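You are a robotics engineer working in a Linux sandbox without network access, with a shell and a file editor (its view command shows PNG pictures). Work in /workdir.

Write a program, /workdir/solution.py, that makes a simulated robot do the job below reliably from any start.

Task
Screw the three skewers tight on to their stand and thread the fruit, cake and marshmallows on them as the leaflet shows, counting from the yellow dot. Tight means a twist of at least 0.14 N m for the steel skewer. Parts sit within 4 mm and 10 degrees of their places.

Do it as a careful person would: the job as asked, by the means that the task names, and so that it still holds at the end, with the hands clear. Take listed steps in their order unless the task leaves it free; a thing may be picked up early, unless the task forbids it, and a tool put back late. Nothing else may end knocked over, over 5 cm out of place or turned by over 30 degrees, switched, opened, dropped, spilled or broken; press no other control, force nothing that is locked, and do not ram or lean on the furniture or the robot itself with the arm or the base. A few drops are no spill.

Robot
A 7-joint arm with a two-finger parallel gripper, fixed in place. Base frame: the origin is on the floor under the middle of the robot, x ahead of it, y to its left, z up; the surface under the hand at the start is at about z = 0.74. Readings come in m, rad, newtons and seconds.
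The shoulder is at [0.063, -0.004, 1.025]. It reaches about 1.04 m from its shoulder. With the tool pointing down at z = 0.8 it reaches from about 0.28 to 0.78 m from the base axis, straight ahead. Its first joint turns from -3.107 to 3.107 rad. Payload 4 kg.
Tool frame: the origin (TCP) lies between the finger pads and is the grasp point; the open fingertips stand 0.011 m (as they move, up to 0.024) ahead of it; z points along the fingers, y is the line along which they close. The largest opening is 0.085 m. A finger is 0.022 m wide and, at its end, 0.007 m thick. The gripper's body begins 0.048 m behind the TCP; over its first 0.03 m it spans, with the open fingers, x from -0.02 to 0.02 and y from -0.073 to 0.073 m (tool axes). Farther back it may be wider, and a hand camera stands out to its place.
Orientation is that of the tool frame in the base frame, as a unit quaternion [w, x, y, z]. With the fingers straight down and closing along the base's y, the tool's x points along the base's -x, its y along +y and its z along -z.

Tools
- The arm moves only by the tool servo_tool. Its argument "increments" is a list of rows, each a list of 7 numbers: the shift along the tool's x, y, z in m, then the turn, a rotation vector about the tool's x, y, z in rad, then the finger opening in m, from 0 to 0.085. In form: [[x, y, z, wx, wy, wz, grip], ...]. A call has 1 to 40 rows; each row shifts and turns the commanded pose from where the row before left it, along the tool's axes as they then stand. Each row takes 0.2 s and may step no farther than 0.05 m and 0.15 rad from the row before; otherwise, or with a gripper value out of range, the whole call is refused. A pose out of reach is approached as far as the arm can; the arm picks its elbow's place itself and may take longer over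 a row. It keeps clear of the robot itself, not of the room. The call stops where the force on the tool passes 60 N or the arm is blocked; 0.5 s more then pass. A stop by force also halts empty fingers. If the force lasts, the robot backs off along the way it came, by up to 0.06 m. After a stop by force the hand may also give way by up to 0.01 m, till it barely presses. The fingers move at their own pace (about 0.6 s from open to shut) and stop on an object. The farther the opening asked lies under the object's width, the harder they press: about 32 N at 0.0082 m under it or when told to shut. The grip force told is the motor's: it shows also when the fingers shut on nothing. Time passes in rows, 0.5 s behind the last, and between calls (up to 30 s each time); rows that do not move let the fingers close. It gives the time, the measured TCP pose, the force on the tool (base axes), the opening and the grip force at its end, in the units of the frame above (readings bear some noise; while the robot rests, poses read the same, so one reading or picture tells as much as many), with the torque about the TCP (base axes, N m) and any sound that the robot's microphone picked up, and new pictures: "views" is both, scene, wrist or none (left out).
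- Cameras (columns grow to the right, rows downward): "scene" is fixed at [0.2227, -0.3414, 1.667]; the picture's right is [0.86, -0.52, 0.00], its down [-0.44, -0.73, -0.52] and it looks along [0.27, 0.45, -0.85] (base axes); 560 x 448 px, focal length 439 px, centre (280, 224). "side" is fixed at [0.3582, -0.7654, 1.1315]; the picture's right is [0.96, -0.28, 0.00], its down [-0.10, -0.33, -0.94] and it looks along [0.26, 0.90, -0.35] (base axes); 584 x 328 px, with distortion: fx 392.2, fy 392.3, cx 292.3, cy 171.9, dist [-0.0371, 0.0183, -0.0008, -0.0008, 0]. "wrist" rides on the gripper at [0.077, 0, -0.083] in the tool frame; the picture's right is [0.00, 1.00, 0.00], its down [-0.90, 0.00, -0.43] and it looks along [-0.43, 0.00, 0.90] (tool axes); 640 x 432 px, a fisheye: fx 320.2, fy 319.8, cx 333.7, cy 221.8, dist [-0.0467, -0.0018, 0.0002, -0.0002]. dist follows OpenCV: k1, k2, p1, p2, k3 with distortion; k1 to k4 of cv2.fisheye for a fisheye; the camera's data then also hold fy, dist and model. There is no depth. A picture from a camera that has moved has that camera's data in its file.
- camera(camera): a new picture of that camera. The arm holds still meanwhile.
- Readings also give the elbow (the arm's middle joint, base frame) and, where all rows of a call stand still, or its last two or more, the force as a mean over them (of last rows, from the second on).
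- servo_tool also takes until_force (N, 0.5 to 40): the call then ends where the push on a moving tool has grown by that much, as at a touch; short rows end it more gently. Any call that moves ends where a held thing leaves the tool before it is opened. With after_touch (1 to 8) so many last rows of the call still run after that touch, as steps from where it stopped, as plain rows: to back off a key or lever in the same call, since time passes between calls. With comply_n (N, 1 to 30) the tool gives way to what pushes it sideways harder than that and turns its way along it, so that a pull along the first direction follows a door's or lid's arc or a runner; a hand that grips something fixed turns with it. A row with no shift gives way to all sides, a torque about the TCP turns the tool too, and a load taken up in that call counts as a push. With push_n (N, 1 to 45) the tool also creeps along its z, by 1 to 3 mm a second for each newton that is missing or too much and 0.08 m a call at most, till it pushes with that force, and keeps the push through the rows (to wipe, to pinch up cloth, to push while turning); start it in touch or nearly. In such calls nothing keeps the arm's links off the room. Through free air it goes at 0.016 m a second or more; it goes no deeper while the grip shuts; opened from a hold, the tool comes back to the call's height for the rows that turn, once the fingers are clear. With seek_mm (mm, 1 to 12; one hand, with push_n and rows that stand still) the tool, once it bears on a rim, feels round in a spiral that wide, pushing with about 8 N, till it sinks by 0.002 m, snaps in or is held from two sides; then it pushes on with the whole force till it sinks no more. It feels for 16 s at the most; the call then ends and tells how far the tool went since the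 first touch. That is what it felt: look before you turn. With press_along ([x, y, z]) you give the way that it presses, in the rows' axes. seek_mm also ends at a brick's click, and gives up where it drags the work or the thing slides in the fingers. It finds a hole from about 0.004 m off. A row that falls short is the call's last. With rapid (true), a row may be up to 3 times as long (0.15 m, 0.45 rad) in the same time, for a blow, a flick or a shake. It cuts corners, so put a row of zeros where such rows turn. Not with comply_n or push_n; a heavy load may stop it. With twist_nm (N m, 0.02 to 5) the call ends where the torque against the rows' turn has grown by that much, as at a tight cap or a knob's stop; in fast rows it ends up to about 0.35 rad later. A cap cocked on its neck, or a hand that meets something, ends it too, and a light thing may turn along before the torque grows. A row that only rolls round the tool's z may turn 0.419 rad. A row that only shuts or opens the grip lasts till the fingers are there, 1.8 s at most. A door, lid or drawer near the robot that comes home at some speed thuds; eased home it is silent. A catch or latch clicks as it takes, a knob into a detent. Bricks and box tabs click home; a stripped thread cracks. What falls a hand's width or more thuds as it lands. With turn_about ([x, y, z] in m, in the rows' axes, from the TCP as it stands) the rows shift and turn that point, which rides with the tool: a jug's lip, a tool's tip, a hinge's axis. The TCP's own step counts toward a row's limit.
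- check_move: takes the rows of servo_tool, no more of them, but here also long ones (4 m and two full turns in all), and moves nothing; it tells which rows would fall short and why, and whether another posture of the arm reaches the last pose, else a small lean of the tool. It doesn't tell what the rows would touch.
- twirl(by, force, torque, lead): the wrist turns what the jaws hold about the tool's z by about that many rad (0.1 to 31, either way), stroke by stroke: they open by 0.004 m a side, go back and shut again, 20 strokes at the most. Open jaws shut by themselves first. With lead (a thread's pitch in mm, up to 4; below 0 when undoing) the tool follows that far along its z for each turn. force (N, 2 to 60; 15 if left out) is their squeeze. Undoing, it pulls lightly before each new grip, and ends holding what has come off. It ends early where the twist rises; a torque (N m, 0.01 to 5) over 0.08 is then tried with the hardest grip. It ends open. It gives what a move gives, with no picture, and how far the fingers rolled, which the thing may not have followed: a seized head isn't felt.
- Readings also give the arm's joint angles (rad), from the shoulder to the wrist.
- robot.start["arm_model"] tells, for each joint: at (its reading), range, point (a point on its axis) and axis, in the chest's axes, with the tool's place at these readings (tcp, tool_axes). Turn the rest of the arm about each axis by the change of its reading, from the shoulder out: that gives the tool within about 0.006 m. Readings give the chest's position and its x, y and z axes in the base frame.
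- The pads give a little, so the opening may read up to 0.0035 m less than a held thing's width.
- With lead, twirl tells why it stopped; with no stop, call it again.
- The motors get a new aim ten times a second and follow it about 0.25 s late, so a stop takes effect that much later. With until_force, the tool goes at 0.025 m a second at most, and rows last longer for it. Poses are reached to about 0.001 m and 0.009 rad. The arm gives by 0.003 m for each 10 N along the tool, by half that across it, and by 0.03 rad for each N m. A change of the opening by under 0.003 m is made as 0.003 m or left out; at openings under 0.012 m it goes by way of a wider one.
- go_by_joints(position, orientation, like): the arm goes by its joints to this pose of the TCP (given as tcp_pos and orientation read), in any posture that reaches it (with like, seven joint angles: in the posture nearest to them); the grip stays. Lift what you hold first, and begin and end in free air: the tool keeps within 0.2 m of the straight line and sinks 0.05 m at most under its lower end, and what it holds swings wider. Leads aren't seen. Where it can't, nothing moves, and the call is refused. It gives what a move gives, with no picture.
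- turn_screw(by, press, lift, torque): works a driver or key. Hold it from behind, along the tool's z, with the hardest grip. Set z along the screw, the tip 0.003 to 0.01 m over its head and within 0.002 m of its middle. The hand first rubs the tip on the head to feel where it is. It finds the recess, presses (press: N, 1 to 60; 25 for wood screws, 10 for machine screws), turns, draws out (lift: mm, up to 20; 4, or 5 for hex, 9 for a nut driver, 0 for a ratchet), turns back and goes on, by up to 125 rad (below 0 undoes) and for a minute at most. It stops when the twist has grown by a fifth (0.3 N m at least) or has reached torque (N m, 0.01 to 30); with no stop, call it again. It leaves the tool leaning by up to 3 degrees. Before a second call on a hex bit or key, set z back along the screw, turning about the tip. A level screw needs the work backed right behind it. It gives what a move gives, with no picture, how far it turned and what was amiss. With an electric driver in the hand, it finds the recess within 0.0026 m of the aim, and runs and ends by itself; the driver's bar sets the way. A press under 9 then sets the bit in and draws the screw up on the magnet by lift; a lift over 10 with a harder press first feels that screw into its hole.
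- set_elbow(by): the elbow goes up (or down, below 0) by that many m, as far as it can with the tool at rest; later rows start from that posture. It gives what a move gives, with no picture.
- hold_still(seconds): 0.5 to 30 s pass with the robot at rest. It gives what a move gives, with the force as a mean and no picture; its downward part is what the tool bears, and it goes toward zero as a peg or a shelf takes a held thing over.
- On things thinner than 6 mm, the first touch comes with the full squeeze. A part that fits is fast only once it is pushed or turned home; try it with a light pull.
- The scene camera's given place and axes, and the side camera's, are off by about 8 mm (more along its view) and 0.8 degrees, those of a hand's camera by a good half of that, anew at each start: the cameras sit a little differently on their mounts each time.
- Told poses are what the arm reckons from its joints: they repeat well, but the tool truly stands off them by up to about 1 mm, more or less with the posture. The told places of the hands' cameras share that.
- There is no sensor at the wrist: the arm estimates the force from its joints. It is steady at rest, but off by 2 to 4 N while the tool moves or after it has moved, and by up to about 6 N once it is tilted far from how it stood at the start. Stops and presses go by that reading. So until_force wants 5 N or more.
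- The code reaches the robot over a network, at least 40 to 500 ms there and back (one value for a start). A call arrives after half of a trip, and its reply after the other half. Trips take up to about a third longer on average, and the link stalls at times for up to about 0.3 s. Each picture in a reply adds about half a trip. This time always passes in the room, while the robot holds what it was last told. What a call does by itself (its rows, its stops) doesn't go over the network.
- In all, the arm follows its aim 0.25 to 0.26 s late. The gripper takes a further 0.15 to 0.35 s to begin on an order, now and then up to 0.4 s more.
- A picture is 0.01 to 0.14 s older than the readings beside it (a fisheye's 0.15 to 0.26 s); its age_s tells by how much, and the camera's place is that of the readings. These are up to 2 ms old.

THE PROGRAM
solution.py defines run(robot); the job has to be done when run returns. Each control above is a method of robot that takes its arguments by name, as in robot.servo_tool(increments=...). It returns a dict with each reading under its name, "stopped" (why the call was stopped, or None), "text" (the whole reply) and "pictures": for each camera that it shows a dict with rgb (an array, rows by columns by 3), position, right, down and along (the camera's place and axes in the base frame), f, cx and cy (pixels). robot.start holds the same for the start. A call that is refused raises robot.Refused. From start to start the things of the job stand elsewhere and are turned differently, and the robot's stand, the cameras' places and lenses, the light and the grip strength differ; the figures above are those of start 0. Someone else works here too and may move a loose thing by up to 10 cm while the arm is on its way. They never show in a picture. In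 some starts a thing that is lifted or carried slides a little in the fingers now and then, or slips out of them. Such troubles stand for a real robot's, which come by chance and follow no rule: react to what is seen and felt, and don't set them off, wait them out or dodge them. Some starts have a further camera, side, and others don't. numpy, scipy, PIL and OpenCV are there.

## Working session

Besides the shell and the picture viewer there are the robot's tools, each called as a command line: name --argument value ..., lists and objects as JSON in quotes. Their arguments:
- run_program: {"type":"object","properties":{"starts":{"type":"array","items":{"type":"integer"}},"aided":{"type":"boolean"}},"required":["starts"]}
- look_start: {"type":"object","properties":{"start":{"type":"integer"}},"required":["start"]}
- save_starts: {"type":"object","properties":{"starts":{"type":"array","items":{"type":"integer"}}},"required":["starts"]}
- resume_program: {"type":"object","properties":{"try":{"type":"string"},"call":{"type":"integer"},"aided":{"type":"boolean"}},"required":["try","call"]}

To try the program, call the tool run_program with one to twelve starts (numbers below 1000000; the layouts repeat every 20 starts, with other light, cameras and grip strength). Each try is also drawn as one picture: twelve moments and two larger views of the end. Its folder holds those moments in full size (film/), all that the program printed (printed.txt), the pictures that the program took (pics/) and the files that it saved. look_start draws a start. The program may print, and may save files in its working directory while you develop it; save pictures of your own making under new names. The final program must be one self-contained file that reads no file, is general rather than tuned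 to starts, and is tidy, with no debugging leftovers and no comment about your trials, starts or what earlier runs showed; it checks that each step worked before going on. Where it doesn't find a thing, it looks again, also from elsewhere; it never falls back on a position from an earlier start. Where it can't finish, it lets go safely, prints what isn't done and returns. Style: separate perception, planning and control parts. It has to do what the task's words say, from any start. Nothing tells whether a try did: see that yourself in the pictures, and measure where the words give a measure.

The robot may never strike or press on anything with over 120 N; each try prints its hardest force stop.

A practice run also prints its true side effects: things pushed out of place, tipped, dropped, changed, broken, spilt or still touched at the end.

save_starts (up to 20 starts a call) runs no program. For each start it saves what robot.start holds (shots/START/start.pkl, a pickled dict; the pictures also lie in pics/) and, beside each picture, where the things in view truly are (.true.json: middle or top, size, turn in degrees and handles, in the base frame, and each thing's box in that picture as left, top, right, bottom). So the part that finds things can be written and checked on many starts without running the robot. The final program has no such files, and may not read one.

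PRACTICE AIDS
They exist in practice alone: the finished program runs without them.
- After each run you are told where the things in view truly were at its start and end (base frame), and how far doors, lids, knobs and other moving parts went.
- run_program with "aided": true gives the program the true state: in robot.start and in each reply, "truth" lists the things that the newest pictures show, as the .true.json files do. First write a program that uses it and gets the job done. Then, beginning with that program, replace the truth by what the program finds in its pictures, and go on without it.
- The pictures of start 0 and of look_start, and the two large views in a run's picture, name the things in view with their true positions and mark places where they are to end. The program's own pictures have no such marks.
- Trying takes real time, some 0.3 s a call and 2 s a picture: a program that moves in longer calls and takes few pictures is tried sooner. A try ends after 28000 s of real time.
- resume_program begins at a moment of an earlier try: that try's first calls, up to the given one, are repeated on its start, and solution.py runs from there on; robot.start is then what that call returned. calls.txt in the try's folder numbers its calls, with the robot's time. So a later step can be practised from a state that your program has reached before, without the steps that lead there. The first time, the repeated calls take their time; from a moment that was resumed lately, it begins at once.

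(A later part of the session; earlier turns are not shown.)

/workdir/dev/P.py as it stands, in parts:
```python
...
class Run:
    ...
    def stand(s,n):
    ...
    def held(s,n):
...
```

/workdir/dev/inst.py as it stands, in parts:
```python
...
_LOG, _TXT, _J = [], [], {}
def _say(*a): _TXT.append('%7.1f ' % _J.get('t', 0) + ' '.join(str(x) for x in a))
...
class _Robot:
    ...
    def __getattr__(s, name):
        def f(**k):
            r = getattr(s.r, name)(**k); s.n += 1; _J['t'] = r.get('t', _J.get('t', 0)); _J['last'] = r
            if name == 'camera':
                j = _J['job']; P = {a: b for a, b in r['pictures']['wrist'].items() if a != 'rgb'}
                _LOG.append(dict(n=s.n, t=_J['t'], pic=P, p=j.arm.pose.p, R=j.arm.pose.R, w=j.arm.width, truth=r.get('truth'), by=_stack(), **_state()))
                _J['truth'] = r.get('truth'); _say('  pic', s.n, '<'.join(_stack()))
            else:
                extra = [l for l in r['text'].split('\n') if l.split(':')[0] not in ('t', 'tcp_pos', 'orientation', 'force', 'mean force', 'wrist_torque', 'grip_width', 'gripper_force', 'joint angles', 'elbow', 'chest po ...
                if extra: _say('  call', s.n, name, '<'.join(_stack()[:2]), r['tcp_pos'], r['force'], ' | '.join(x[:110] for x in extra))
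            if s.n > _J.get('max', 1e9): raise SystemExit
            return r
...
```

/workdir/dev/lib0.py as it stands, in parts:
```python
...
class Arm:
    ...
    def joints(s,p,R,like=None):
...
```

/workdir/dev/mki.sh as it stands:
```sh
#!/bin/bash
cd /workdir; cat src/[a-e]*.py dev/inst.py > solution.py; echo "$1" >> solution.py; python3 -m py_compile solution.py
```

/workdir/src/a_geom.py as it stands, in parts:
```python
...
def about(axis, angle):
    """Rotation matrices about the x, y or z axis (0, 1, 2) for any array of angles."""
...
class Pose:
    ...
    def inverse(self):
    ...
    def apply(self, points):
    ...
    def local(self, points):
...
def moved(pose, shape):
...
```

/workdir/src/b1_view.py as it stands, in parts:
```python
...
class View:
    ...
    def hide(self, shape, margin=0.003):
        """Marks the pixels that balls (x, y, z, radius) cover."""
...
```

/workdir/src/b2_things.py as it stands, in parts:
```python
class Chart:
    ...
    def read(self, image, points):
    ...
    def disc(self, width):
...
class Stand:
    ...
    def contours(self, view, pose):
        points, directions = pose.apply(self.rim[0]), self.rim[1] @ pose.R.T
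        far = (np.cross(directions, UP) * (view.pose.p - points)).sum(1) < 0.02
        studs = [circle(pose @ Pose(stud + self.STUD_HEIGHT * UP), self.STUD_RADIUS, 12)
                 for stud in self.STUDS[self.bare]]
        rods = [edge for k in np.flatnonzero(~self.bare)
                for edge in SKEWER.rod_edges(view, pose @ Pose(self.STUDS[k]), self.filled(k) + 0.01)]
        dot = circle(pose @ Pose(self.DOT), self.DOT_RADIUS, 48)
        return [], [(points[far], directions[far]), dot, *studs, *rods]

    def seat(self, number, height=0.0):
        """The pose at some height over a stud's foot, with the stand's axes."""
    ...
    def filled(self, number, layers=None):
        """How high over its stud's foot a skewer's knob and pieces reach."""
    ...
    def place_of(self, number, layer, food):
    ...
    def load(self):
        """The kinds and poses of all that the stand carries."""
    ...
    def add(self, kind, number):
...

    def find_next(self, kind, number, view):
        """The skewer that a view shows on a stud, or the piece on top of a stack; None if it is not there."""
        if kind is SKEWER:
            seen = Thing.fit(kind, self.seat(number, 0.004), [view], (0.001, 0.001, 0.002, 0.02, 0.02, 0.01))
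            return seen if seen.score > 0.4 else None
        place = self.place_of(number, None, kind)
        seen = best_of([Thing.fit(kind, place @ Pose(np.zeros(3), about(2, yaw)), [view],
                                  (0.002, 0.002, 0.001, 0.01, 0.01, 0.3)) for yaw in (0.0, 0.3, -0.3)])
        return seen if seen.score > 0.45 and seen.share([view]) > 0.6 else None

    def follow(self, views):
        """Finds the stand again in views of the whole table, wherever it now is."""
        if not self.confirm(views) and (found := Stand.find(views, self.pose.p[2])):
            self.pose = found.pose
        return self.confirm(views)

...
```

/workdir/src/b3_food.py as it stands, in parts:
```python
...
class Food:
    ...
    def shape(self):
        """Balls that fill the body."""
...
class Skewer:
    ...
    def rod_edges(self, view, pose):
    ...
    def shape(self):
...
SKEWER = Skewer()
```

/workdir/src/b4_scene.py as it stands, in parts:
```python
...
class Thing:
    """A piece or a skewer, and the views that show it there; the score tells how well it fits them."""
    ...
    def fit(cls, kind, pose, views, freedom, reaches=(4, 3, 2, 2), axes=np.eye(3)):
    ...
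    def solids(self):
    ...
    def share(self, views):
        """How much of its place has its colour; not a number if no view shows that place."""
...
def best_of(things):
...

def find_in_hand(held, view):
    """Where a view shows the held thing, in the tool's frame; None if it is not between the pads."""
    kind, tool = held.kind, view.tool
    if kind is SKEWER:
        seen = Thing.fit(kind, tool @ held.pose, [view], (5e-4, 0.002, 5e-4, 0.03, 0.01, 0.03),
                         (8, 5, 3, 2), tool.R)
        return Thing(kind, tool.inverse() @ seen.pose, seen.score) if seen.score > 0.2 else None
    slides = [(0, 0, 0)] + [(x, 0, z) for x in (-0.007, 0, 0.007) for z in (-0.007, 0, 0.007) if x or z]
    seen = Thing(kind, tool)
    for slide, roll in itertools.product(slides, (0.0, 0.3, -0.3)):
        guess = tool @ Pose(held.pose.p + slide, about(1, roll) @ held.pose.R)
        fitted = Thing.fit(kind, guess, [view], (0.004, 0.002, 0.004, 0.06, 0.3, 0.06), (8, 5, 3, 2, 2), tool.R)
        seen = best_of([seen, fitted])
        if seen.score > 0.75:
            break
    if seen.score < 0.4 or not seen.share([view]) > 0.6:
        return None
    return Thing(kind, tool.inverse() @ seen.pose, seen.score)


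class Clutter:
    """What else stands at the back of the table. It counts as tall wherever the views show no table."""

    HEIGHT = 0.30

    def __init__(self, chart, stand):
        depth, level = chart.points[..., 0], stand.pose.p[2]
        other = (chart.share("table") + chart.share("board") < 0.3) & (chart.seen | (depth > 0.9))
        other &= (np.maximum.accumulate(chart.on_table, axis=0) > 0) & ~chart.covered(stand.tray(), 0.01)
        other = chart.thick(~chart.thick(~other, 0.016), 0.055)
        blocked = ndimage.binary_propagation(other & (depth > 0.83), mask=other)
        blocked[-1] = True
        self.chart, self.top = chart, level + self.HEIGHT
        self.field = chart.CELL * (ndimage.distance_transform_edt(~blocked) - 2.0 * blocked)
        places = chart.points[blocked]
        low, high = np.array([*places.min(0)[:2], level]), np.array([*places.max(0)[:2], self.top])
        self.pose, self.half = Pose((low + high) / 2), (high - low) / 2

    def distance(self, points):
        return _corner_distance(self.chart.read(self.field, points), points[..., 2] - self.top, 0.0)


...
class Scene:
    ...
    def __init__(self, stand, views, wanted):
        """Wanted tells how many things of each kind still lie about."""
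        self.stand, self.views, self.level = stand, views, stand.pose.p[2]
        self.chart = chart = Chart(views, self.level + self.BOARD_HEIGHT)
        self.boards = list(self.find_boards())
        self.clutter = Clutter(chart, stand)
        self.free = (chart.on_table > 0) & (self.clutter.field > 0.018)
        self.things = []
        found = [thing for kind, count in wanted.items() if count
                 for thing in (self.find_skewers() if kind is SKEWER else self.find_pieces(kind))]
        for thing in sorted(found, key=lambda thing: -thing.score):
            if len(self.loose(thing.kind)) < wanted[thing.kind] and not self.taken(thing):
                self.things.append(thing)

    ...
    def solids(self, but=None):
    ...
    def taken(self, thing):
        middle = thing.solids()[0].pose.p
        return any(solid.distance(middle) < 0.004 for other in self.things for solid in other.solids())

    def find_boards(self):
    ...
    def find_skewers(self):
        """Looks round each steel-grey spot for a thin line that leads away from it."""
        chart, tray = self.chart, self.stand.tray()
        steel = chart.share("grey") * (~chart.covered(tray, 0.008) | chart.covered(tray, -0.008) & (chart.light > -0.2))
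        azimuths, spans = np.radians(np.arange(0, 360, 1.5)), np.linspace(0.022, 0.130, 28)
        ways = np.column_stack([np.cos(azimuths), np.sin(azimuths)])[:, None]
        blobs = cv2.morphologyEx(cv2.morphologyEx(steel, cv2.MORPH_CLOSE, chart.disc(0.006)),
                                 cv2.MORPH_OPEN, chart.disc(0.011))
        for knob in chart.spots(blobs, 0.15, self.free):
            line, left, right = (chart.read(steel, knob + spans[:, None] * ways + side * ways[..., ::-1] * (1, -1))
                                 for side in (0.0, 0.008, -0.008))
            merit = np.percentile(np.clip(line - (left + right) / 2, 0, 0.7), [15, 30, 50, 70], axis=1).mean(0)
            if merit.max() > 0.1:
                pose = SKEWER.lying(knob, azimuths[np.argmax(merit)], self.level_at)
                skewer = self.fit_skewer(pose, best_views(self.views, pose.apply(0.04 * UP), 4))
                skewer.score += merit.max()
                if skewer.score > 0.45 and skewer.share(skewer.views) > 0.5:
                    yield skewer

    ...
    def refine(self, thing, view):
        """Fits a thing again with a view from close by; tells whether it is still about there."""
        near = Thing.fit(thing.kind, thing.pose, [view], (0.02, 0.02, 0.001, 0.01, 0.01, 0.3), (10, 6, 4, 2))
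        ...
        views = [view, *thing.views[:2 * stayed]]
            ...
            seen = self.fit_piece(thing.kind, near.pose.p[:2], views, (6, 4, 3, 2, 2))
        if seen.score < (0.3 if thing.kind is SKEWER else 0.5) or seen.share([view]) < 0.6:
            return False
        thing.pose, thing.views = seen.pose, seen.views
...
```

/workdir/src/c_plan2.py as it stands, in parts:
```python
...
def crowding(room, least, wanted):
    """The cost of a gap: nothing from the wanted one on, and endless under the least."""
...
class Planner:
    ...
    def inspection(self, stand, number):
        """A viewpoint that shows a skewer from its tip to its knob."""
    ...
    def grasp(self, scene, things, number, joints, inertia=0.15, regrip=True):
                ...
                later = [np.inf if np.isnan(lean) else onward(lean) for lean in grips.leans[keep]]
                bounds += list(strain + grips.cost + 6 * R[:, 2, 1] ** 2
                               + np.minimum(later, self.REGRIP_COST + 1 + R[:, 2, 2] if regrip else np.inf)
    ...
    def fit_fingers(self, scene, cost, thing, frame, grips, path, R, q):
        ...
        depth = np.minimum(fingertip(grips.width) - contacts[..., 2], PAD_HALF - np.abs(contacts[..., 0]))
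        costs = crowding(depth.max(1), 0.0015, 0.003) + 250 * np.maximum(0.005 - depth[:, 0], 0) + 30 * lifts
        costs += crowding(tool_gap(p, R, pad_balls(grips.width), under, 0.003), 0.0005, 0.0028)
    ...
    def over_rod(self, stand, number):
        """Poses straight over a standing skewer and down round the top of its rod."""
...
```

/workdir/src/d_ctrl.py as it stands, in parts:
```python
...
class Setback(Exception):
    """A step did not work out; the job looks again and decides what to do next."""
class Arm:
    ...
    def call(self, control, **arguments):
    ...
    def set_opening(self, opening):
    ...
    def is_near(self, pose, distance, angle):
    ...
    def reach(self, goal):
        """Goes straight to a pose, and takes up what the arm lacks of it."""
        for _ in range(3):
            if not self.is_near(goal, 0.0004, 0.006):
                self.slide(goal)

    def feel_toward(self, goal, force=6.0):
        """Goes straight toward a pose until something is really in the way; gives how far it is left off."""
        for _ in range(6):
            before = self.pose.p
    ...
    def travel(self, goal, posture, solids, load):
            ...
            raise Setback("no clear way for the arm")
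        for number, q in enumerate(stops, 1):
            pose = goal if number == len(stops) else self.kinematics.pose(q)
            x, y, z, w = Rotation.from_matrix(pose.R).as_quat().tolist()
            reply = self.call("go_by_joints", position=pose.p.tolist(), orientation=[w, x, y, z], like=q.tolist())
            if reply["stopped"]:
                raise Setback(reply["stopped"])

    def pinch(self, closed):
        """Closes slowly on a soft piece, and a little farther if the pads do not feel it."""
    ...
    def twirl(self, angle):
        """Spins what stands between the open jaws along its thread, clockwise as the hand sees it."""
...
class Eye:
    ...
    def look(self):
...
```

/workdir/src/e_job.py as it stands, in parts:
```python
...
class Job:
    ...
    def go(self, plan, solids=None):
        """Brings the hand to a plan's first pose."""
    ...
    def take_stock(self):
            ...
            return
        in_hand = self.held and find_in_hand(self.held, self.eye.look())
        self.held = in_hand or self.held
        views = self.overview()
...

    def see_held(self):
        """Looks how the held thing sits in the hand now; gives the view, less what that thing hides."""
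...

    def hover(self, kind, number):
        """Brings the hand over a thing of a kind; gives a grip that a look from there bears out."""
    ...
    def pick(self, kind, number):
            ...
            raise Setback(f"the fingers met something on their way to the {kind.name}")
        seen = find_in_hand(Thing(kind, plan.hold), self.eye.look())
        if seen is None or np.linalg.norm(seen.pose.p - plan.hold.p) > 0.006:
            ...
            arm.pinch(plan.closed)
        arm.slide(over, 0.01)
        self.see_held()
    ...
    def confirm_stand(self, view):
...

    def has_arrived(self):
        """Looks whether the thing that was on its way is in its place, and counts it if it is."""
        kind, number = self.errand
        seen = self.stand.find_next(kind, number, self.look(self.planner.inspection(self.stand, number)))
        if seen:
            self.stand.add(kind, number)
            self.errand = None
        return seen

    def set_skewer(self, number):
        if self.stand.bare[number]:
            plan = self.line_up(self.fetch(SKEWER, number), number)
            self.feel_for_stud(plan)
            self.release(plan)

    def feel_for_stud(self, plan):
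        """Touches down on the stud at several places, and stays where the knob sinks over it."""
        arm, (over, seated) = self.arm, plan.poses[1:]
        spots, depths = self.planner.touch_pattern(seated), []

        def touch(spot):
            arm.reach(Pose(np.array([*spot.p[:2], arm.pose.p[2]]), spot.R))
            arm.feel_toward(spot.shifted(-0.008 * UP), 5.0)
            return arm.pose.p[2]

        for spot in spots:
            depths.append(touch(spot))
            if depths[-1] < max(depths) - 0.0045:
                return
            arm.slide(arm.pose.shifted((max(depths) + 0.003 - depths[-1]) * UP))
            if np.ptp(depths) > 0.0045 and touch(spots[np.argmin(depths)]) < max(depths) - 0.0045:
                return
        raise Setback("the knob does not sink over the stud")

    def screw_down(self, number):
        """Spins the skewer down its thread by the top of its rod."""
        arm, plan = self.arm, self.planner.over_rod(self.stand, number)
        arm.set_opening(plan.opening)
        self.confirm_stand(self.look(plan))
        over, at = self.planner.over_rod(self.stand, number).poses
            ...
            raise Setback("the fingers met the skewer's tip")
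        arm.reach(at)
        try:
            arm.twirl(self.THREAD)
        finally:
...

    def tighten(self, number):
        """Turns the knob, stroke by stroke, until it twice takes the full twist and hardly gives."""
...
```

View /workdir/v/a.png

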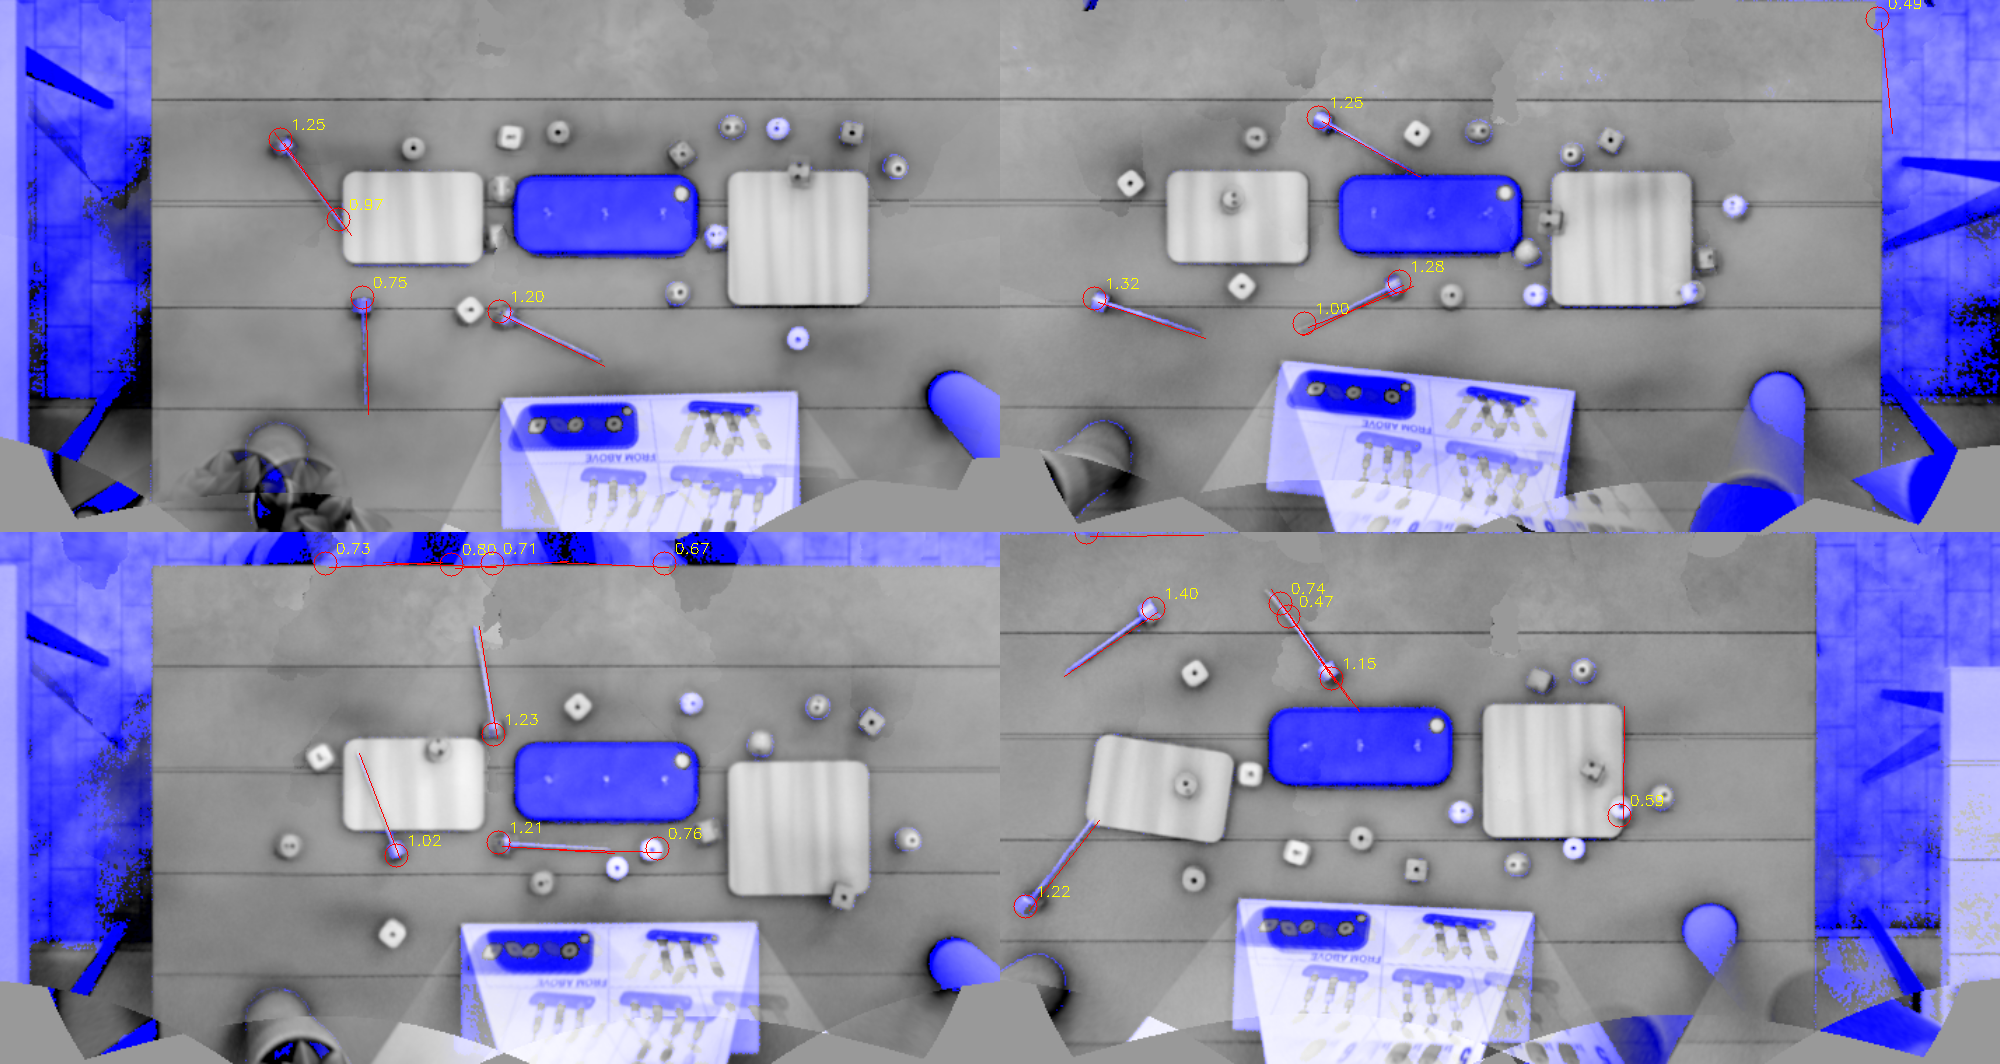

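```bash
cd /workdir; python3 - <<'EOF'
s=open('src/b4_scene.py').read()
s=s.replace('cv2.MORPH_OPEN, chart.disc(0.011))','cv2.MORPH_OPEN, chart.disc(0.014))')
s=s.replace('np.clip(line - (left + right) / 2, 0, 0.7)','np.clip(line - np.maximum(left, right), 0, 0.7)')
s=s.replace('''        middle = thing.solids()[0].pose.p
        return any(solid.distance(middle) < 0.004 for other in self.things for solid in other.solids())
''','''        """Tells whether another thing already fills much of a thing's place."""
        inside = thing.pose.apply(thing.kind.shape()[:, :3])
        return any(np.mean(solid.distance(inside) < 0.004) > 0.25 for other in self.things for solid in other.solids())
''')
s=s.replace('''        self.free = (chart.on_table > 0) & (self.clutter.field > 0.018)
''','''        self.free = (cv2.erode(chart.on_table, chart.disc(0.024)) > 0) & (self.clutter.field > 0.018)
''')
a=s.index('def find_in_hand'); b=s.index('class Clutter')
s=s[:a]+'''def find_in_hand(held, view):
    """Where a view shows the held piece, in the tool's frame; None if it is not between the pads."""
    kind, tool = held.kind, view.tool
    seen = Thing.fit(kind, tool @ held.pose, [view], (0.001, 0.002, 0.001, 0.03, 0.02, 0.03), (4, 3, 2, 2), tool.R)
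    if seen.score < 0.85:
        slides = [(x, 0, z) for x in (-0.006, 0, 0.006) for z in (-0.006, 0, 0.006)]
        for slide, roll in itertools.product(slides, (0.0, 0.15, -0.15, 0.35, -0.35)):
            guess = tool @ Pose(held.pose.p + slide, about(1, roll) @ held.pose.R)
            slid = Thing.fit(kind, guess, [view], (0.003, 0.002, 0.003, 0.05, 0.1, 0.05), (8, 5, 3, 2, 2), tool.R)
            slid.score -= 0.08 + 10 * np.linalg.norm(tool.local(slid.pose.p) - held.pose.p) + 0.3 * abs(roll)
            seen = best_of([seen, slid])
    if seen.score < 0.3 or not seen.share([view]) > 0.6:
        return None
    return Thing(kind, tool.inverse() @ seen.pose, seen.score)


'''+s[b:]
s=s.replace('''        if seen.score < (0.3 if thing.kind is SKEWER else 0.5) or seen.share([view]) < 0.6:
''','''        if seen.score < (0.15 if thing.kind is SKEWER else 0.5) or seen.share([view]) < 0.6:
''')
open('src/b4_scene.py','w').write(s)

s=open('src/b2_things.py').read()
s=s.replace('''        rods = [edge for k in np.flatnonzero(~self.bare)
                for edge in SKEWER.rod_edges(view, pose @ Pose(self.STUDS[k]), self.filled(k) + 0.01)]
''','')
s=s.replace("dot, *studs, *rods]","dot, *studs]")
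a=s.index('    def find_next'); b=s.index('    def follow')
s=s[:a]+'''    def find_next(self, food, number, view):
        """The piece that a view shows on top of a stack; None if it is not there."""
        place = self.place_of(number, None, food)
        seen = best_of([Thing.fit(food, place @ Pose(np.zeros(3), about(2, yaw)), [view],
                                  (0.002, 0.002, 0.001, 0.01, 0.01, 0.3)) for yaw in (0.0, 0.3, -0.3)])
        return seen if seen.score > 0.45 and seen.share([view]) > 0.6 else None

'''+s[b:]
open('src/b2_things.py','w').write(s)

s=open('src/c_plan2.py').read()
s=s.replace('''        costs = crowding(depth.max(1), 0.0015, 0.003) + 250''','''        costs = 2 * crowding(depth.max(1), 0.0015, 0.005) + 250''')
s=s.replace("strain + grips.cost + 6 * R[:, 2, 1] ** 2","strain + grips.cost + 12 * R[:, 2, 1] ** 2")
open('src/c_plan2.py','w').write(s)

s=open('src/d_ctrl.py').read()
s=s.replace('''        for _ in range(3):
            if not self.is_near(goal, 0.0004, 0.006):
                self.slide(goal)
''','''        self.slide(goal)
        for _ in range(4):
            if not self.is_near(goal, 0.0007, 0.008):
                self.slide(Pose(goal.p + 0.3 * (self.pose.p - goal.p), goal.R))
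''')
s=s.replace('''        for number, q in enumerate(stops, 1):
            pose = goal if number == len(stops) else self.kinematics.pose(q)
            x, y, z, w = Rotation.from_matrix(pose.R).as_quat().tolist()
            reply = self.call("go_by_joints", position=pose.p.tolist(), orientation=[w, x, y, z], like=q.tolist())
            if reply["stopped"]:
                raise Setback(reply["stopped"])
''','''        for q in stops[:-1]:
            self.swing(self.kinematics.pose(q), q)
        self.swing(goal, posture)

    def swing(self, pose, posture, halvings=2):
        """One move by the joints; if the arm refuses it, the same in two halves."""
        x, y, z, w = Rotation.from_matrix(pose.R).as_quat().tolist()
        try:
            reply = self.call("go_by_joints", position=pose.p.tolist(), orientation=[w, x, y, z],
                              like=posture.tolist())
        except Setback:
            if not halvings:
                raise
            halfway = (self.joints + posture) / 2
            self.swing(self.kinematics.pose(halfway), halfway, halvings - 1)
            return self.swing(pose, posture, halvings - 1)
        if reply["stopped"]:
            raise Setback(reply["stopped"])
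''')
s=s.replace('''    def pinch(self, closed):''','''    def holds_steel(self):
        """Tells whether the shut jaws are kept apart by a rod or a knob."""
        return self.width > SKEWER.ROD_RADIUS

    def pinch(self, closed):''')
open('src/d_ctrl.py','w').write(s)

s=open('src/e_job.py').read()
s=s.replace('''        in_hand = self.held and find_in_hand(self.held, self.eye.look())
''','''        in_hand = self.held and self.find_held(self.eye.look())
''')
a=s.index('    def see_held'); b=s.index('    def hover')
s=s[:a]+'''    def find_held(self, view):
        """The held thing as it now sits in the hand; None if it is gone. Steel is felt, food is seen."""
        if self.held.kind is SKEWER:
            return self.held if self.arm.holds_steel() else None
        return find_in_hand(self.held, view)

    def see_held(self):
        """Makes sure of the held thing; gives the view that was taken, less what that thing hides."""
        view = self.eye.look()
        seen = self.find_held(view)
        if seen is None:
            raise Setback(f"the {self.held.kind.name} is not in the hand")
        self.held = seen
        view.hide(moved(view.tool, self.load()))
        return view

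'''+s[b:]
a=s.index('        seen = find_in_hand(Thing(kind, plan.hold), self.eye.look())'); b=s.index('        arm.slide(over, 0.01)')
s=s[:a]+'''        hold = arm.pose.inverse() @ at @ plan.hold
        if kind is not SKEWER:
            seen = find_in_hand(Thing(kind, hold), self.eye.look())
            if seen is None or np.linalg.norm(seen.pose.p - hold.p) > 0.005:
                raise Setback(f"the {kind.name} is not between the fingers")
        self.scene.things.remove(plan.thing)
        self.held, self.errand = Thing(kind, Pose(hold.p + (0, plan.hold.p[1] - hold.p[1], 0), plan.hold.R)), (kind, number)
        if kind is SKEWER:
            arm.set_opening(0.0)
        else:
            arm.pinch(plan.closed)
'''+s[b:]
a=s.index('    def has_arrived'); b=s.index('    def set_skewer')
s=s[:a]+'''    def has_arrived(self):
        """Finds out whether the thing that was on its way is in its place, and counts it if it is."""
        kind, number = self.errand
        if kind is SKEWER:
            arrived = self.feel_rod(number)
        else:
            arrived = self.stand.find_next(kind, number, self.look(self.planner.inspection(self.stand, number)))
        if arrived:
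            self.stand.add(kind, number)
            self.errand = None
        return arrived

    def straddle_rod(self, number):
        """Brings the open fingers down round the top of a standing skewer; gives the pose above it."""
        arm, plan = self.arm, self.planner.over_rod(self.stand, number)
        self.go(plan, self.scene.solids() + SKEWER.solids(self.stand.seat(number, 0.004)))
        arm.set_opening(plan.opening)
        self.confirm_stand(self.look())
        over, at = self.planner.over_rod(self.stand, number).poses
        arm.slide(over)
        if arm.feel_toward(at) > 0.003:
            raise Setback("the fingers met the skewer's tip")
        arm.reach(at)
        return over

    def feel_rod(self, number):
        """Tells whether the fingers find a rod where the skewer should stand."""
        over, opening = self.straddle_rod(number), self.arm.opening
        self.arm.set_opening(0.0)
        found = self.arm.holds_steel()
        self.arm.set_opening(opening)
        self.arm.slide(over)
        return found

'''+s[b:]
a=s.index('        arm, plan = self.arm, self.planner.over_rod(self.stand, number)\n        arm.set_opening(plan.opening)\n        self.confirm_stand(self.look(plan))'); b=s.index('    def tighten')
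s=s[:a]+'''        over, opening = self.straddle_rod(number), self.arm.opening
        try:
            self.arm.twirl(self.THREAD)
        finally:
            self.arm.set_opening(opening)
        self.arm.slide(Pose(over.p, self.arm.pose.R))

'''+s[b:]
s=s.replace('''            arm.reach(Pose(np.array([*spot.p[:2], arm.pose.p[2]]), spot.R))
''','''            arm.slide(Pose(np.array([*spot.p[:2], arm.pose.p[2]]), spot.R))
''')
s=s.replace('''            arm.reach(at)
            arm.set_opening(0.0)
''','''            arm.reach(at)
            arm.set_opening(0.0)
''')
open('src/e_job.py','w').write(s)

s=open('dev/inst.py').read()
s=s.replace('''            r = getattr(s.r, name)(**k); s.n += 1;''','''            try: r = getattr(s.r, name)(**k)
            except s.Refused as e:
                _say('  REFUSED', name, str(e)[:150], 'from', _J['job'].arm.joints.round(2).tolist(), _J['job'].arm.pose.p.round(3).tolist(), {a: np.round(b, 3).tolist() for a, b in k.items() if a in ('like', 'position', 'orientation')}); raise
            s.n += 1;''')
open('dev/inst.py','w').write(s)
EOF
python3 dev/t24.py | cut -c1-200; dev/mki.sh "_J['tq']=1"
```

```text
017 18 ['*0.75 s1.00 (0.22 0.18)', '*1.25 s1.00 (0.97 0.19)', '*1.20 s1.00 (0.77 0.11)']
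017 17 ['*0.70 s1.00 (0.23 0.16)', '*1.16 s1.00 (0.74 0.10)']
017 17 ['*0.96 s1.00 (0.24 0.15)', '*1.16 s1.00 (0.28 0.00)']
017 16 ['*1.05 s1.00 (0.27 0.21)']
017 17 ['*0.81 s1.00 (0.23 0.27)', '*0.84 s1.00 (0.68 0.10)']
0 18 ['*1.23 s1.00 (0.99 0.19)', '*0.85 s1.00 (0.29 0.10)', '*1.20 s1.00 (0.54 0.14)']
1 18 ['*1.32 s1.00 (0.43 0.19)', '*1.25 s1.00 (1.00 0.35)', '*1.27 s1.00 (0.17 0.20)']
2 18 ['*1.32 s1.00 (0.54 0.07)', '*1.32 s1.00 (0.28 0.00)', '*0.98 s1.00 (0.97 0.00)']
3 18 ['*1.26 s1.00 (0.51 0.01)', '*1.32 s1.00 (0.18 0.04)', '*1.33 s1.00 (0.19 0.21)']
4 18 ['*1.11 s1.00 (0.84 0.02)', '0.74 s0.69 (0.39 0.44)', '*1.23 s1.00 (0.32 0.00)', '*1.21 s1.00 (0.02 0.70)']
6 18 ['*1.03 s1.00 (0.82 0.04)', '*0.83 s1.00 (0.78 0.02)', '*1.33 s1.00 (0.68 0.00)']
7 18 ['0.51 s0.82 (0.12 0.18)', '*1.23 s1.00 (0.00 0.05)', '*1.24 s1.00 (0.99 0.08)', '*1.36 s1.00 (0.96 0.00)']
8 18 ['*1.33 s1.00 (0.54 0.19)', '*1.33 s1.00 (0.03 0.29)', '*1.24 s1.00 (0.97 0.13)']
10 18 ['*1.40 s1.00 (0.31 0.42)', '*1.15 s1.00 (1.00 0.06)', '*1.21 s0.98 (0.15 0.81)', '0.92 s1.00 (0.00 0.00)']
11 18 ['*1.34 s1.00 (0.28 0.00)', '*1.25 s1.00 (0.12 0.31)', '*1.36 s1.00 (0.51 0.02)']
13 18 ['*1.40 s1.00 (0.24 0.88)', '*1.29 s1.00 (0.32 0.17)', '*1.34 s1.00 (0.93 0.09)']
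18 18 ['*1.34 s0.99 (0.19 0.52)', '*1.33 s1.00 (0.11 0.00)', '*1.28 s1.00 (0.39 0.00)']
```

```bash
cd /workdir && ls && ls src dev runs && wc -l src/*.py
```

```text
__pycache__
dev
pics
runs
shots
solution.py
src
start0
v
dev:
P.py
cal.pkl
cal0.npy
cal2.pkl
data.py
e1.py
e10.py
e11.py
e12.py
e2.py
e3.py
e4.py
e5.py
e6.py
e7.py
e8.py
e9.py
inst.py
leaf.py
lib0.py
lib1.py
mk.sh
mki.sh
mkx.sh
mont.py
t1.py
t10.py
t11.py
t12.py
t13.py
t14.py
t15.py
t16.py
t17.py
t18.py
t19.py
t2.py
t20.py
t21.py
t22.py
t23.py
t24.py
t25.py
t3.py
t4.py
t5.py
t6.py
t7.py
t8.py
t9.py
x0.py

runs:
002_start0
003_start0
004_start20
005_start40
006_start40
007_start0
008_start0
009_start0
010_start0
011_start0
012_start0
013_start0
014_start0
015_start0
016_start0
016_start1
016_start10
016_start11
016_start13
016_start18
016_start2
016_start3
016_start4
016_start6
016_start7
016_start8
017_start0
018_start0

src:
a_geom.py
b1_view.py
b2_things.py
b3_food.py
b4_scene.py
c_plan1.py
c_plan2.py
d_ctrl.py
e_job.py
  133 src/a_geom.py
  240 src/b1_view.py
  221 src/b2_things.py
  138 src/b3_food.py
  210 src/b4_scene.py
  204 src/c_plan1.py
  329 src/c_plan2.py
  151 src/d_ctrl.py
  364 src/e_job.py
 1990 total
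```

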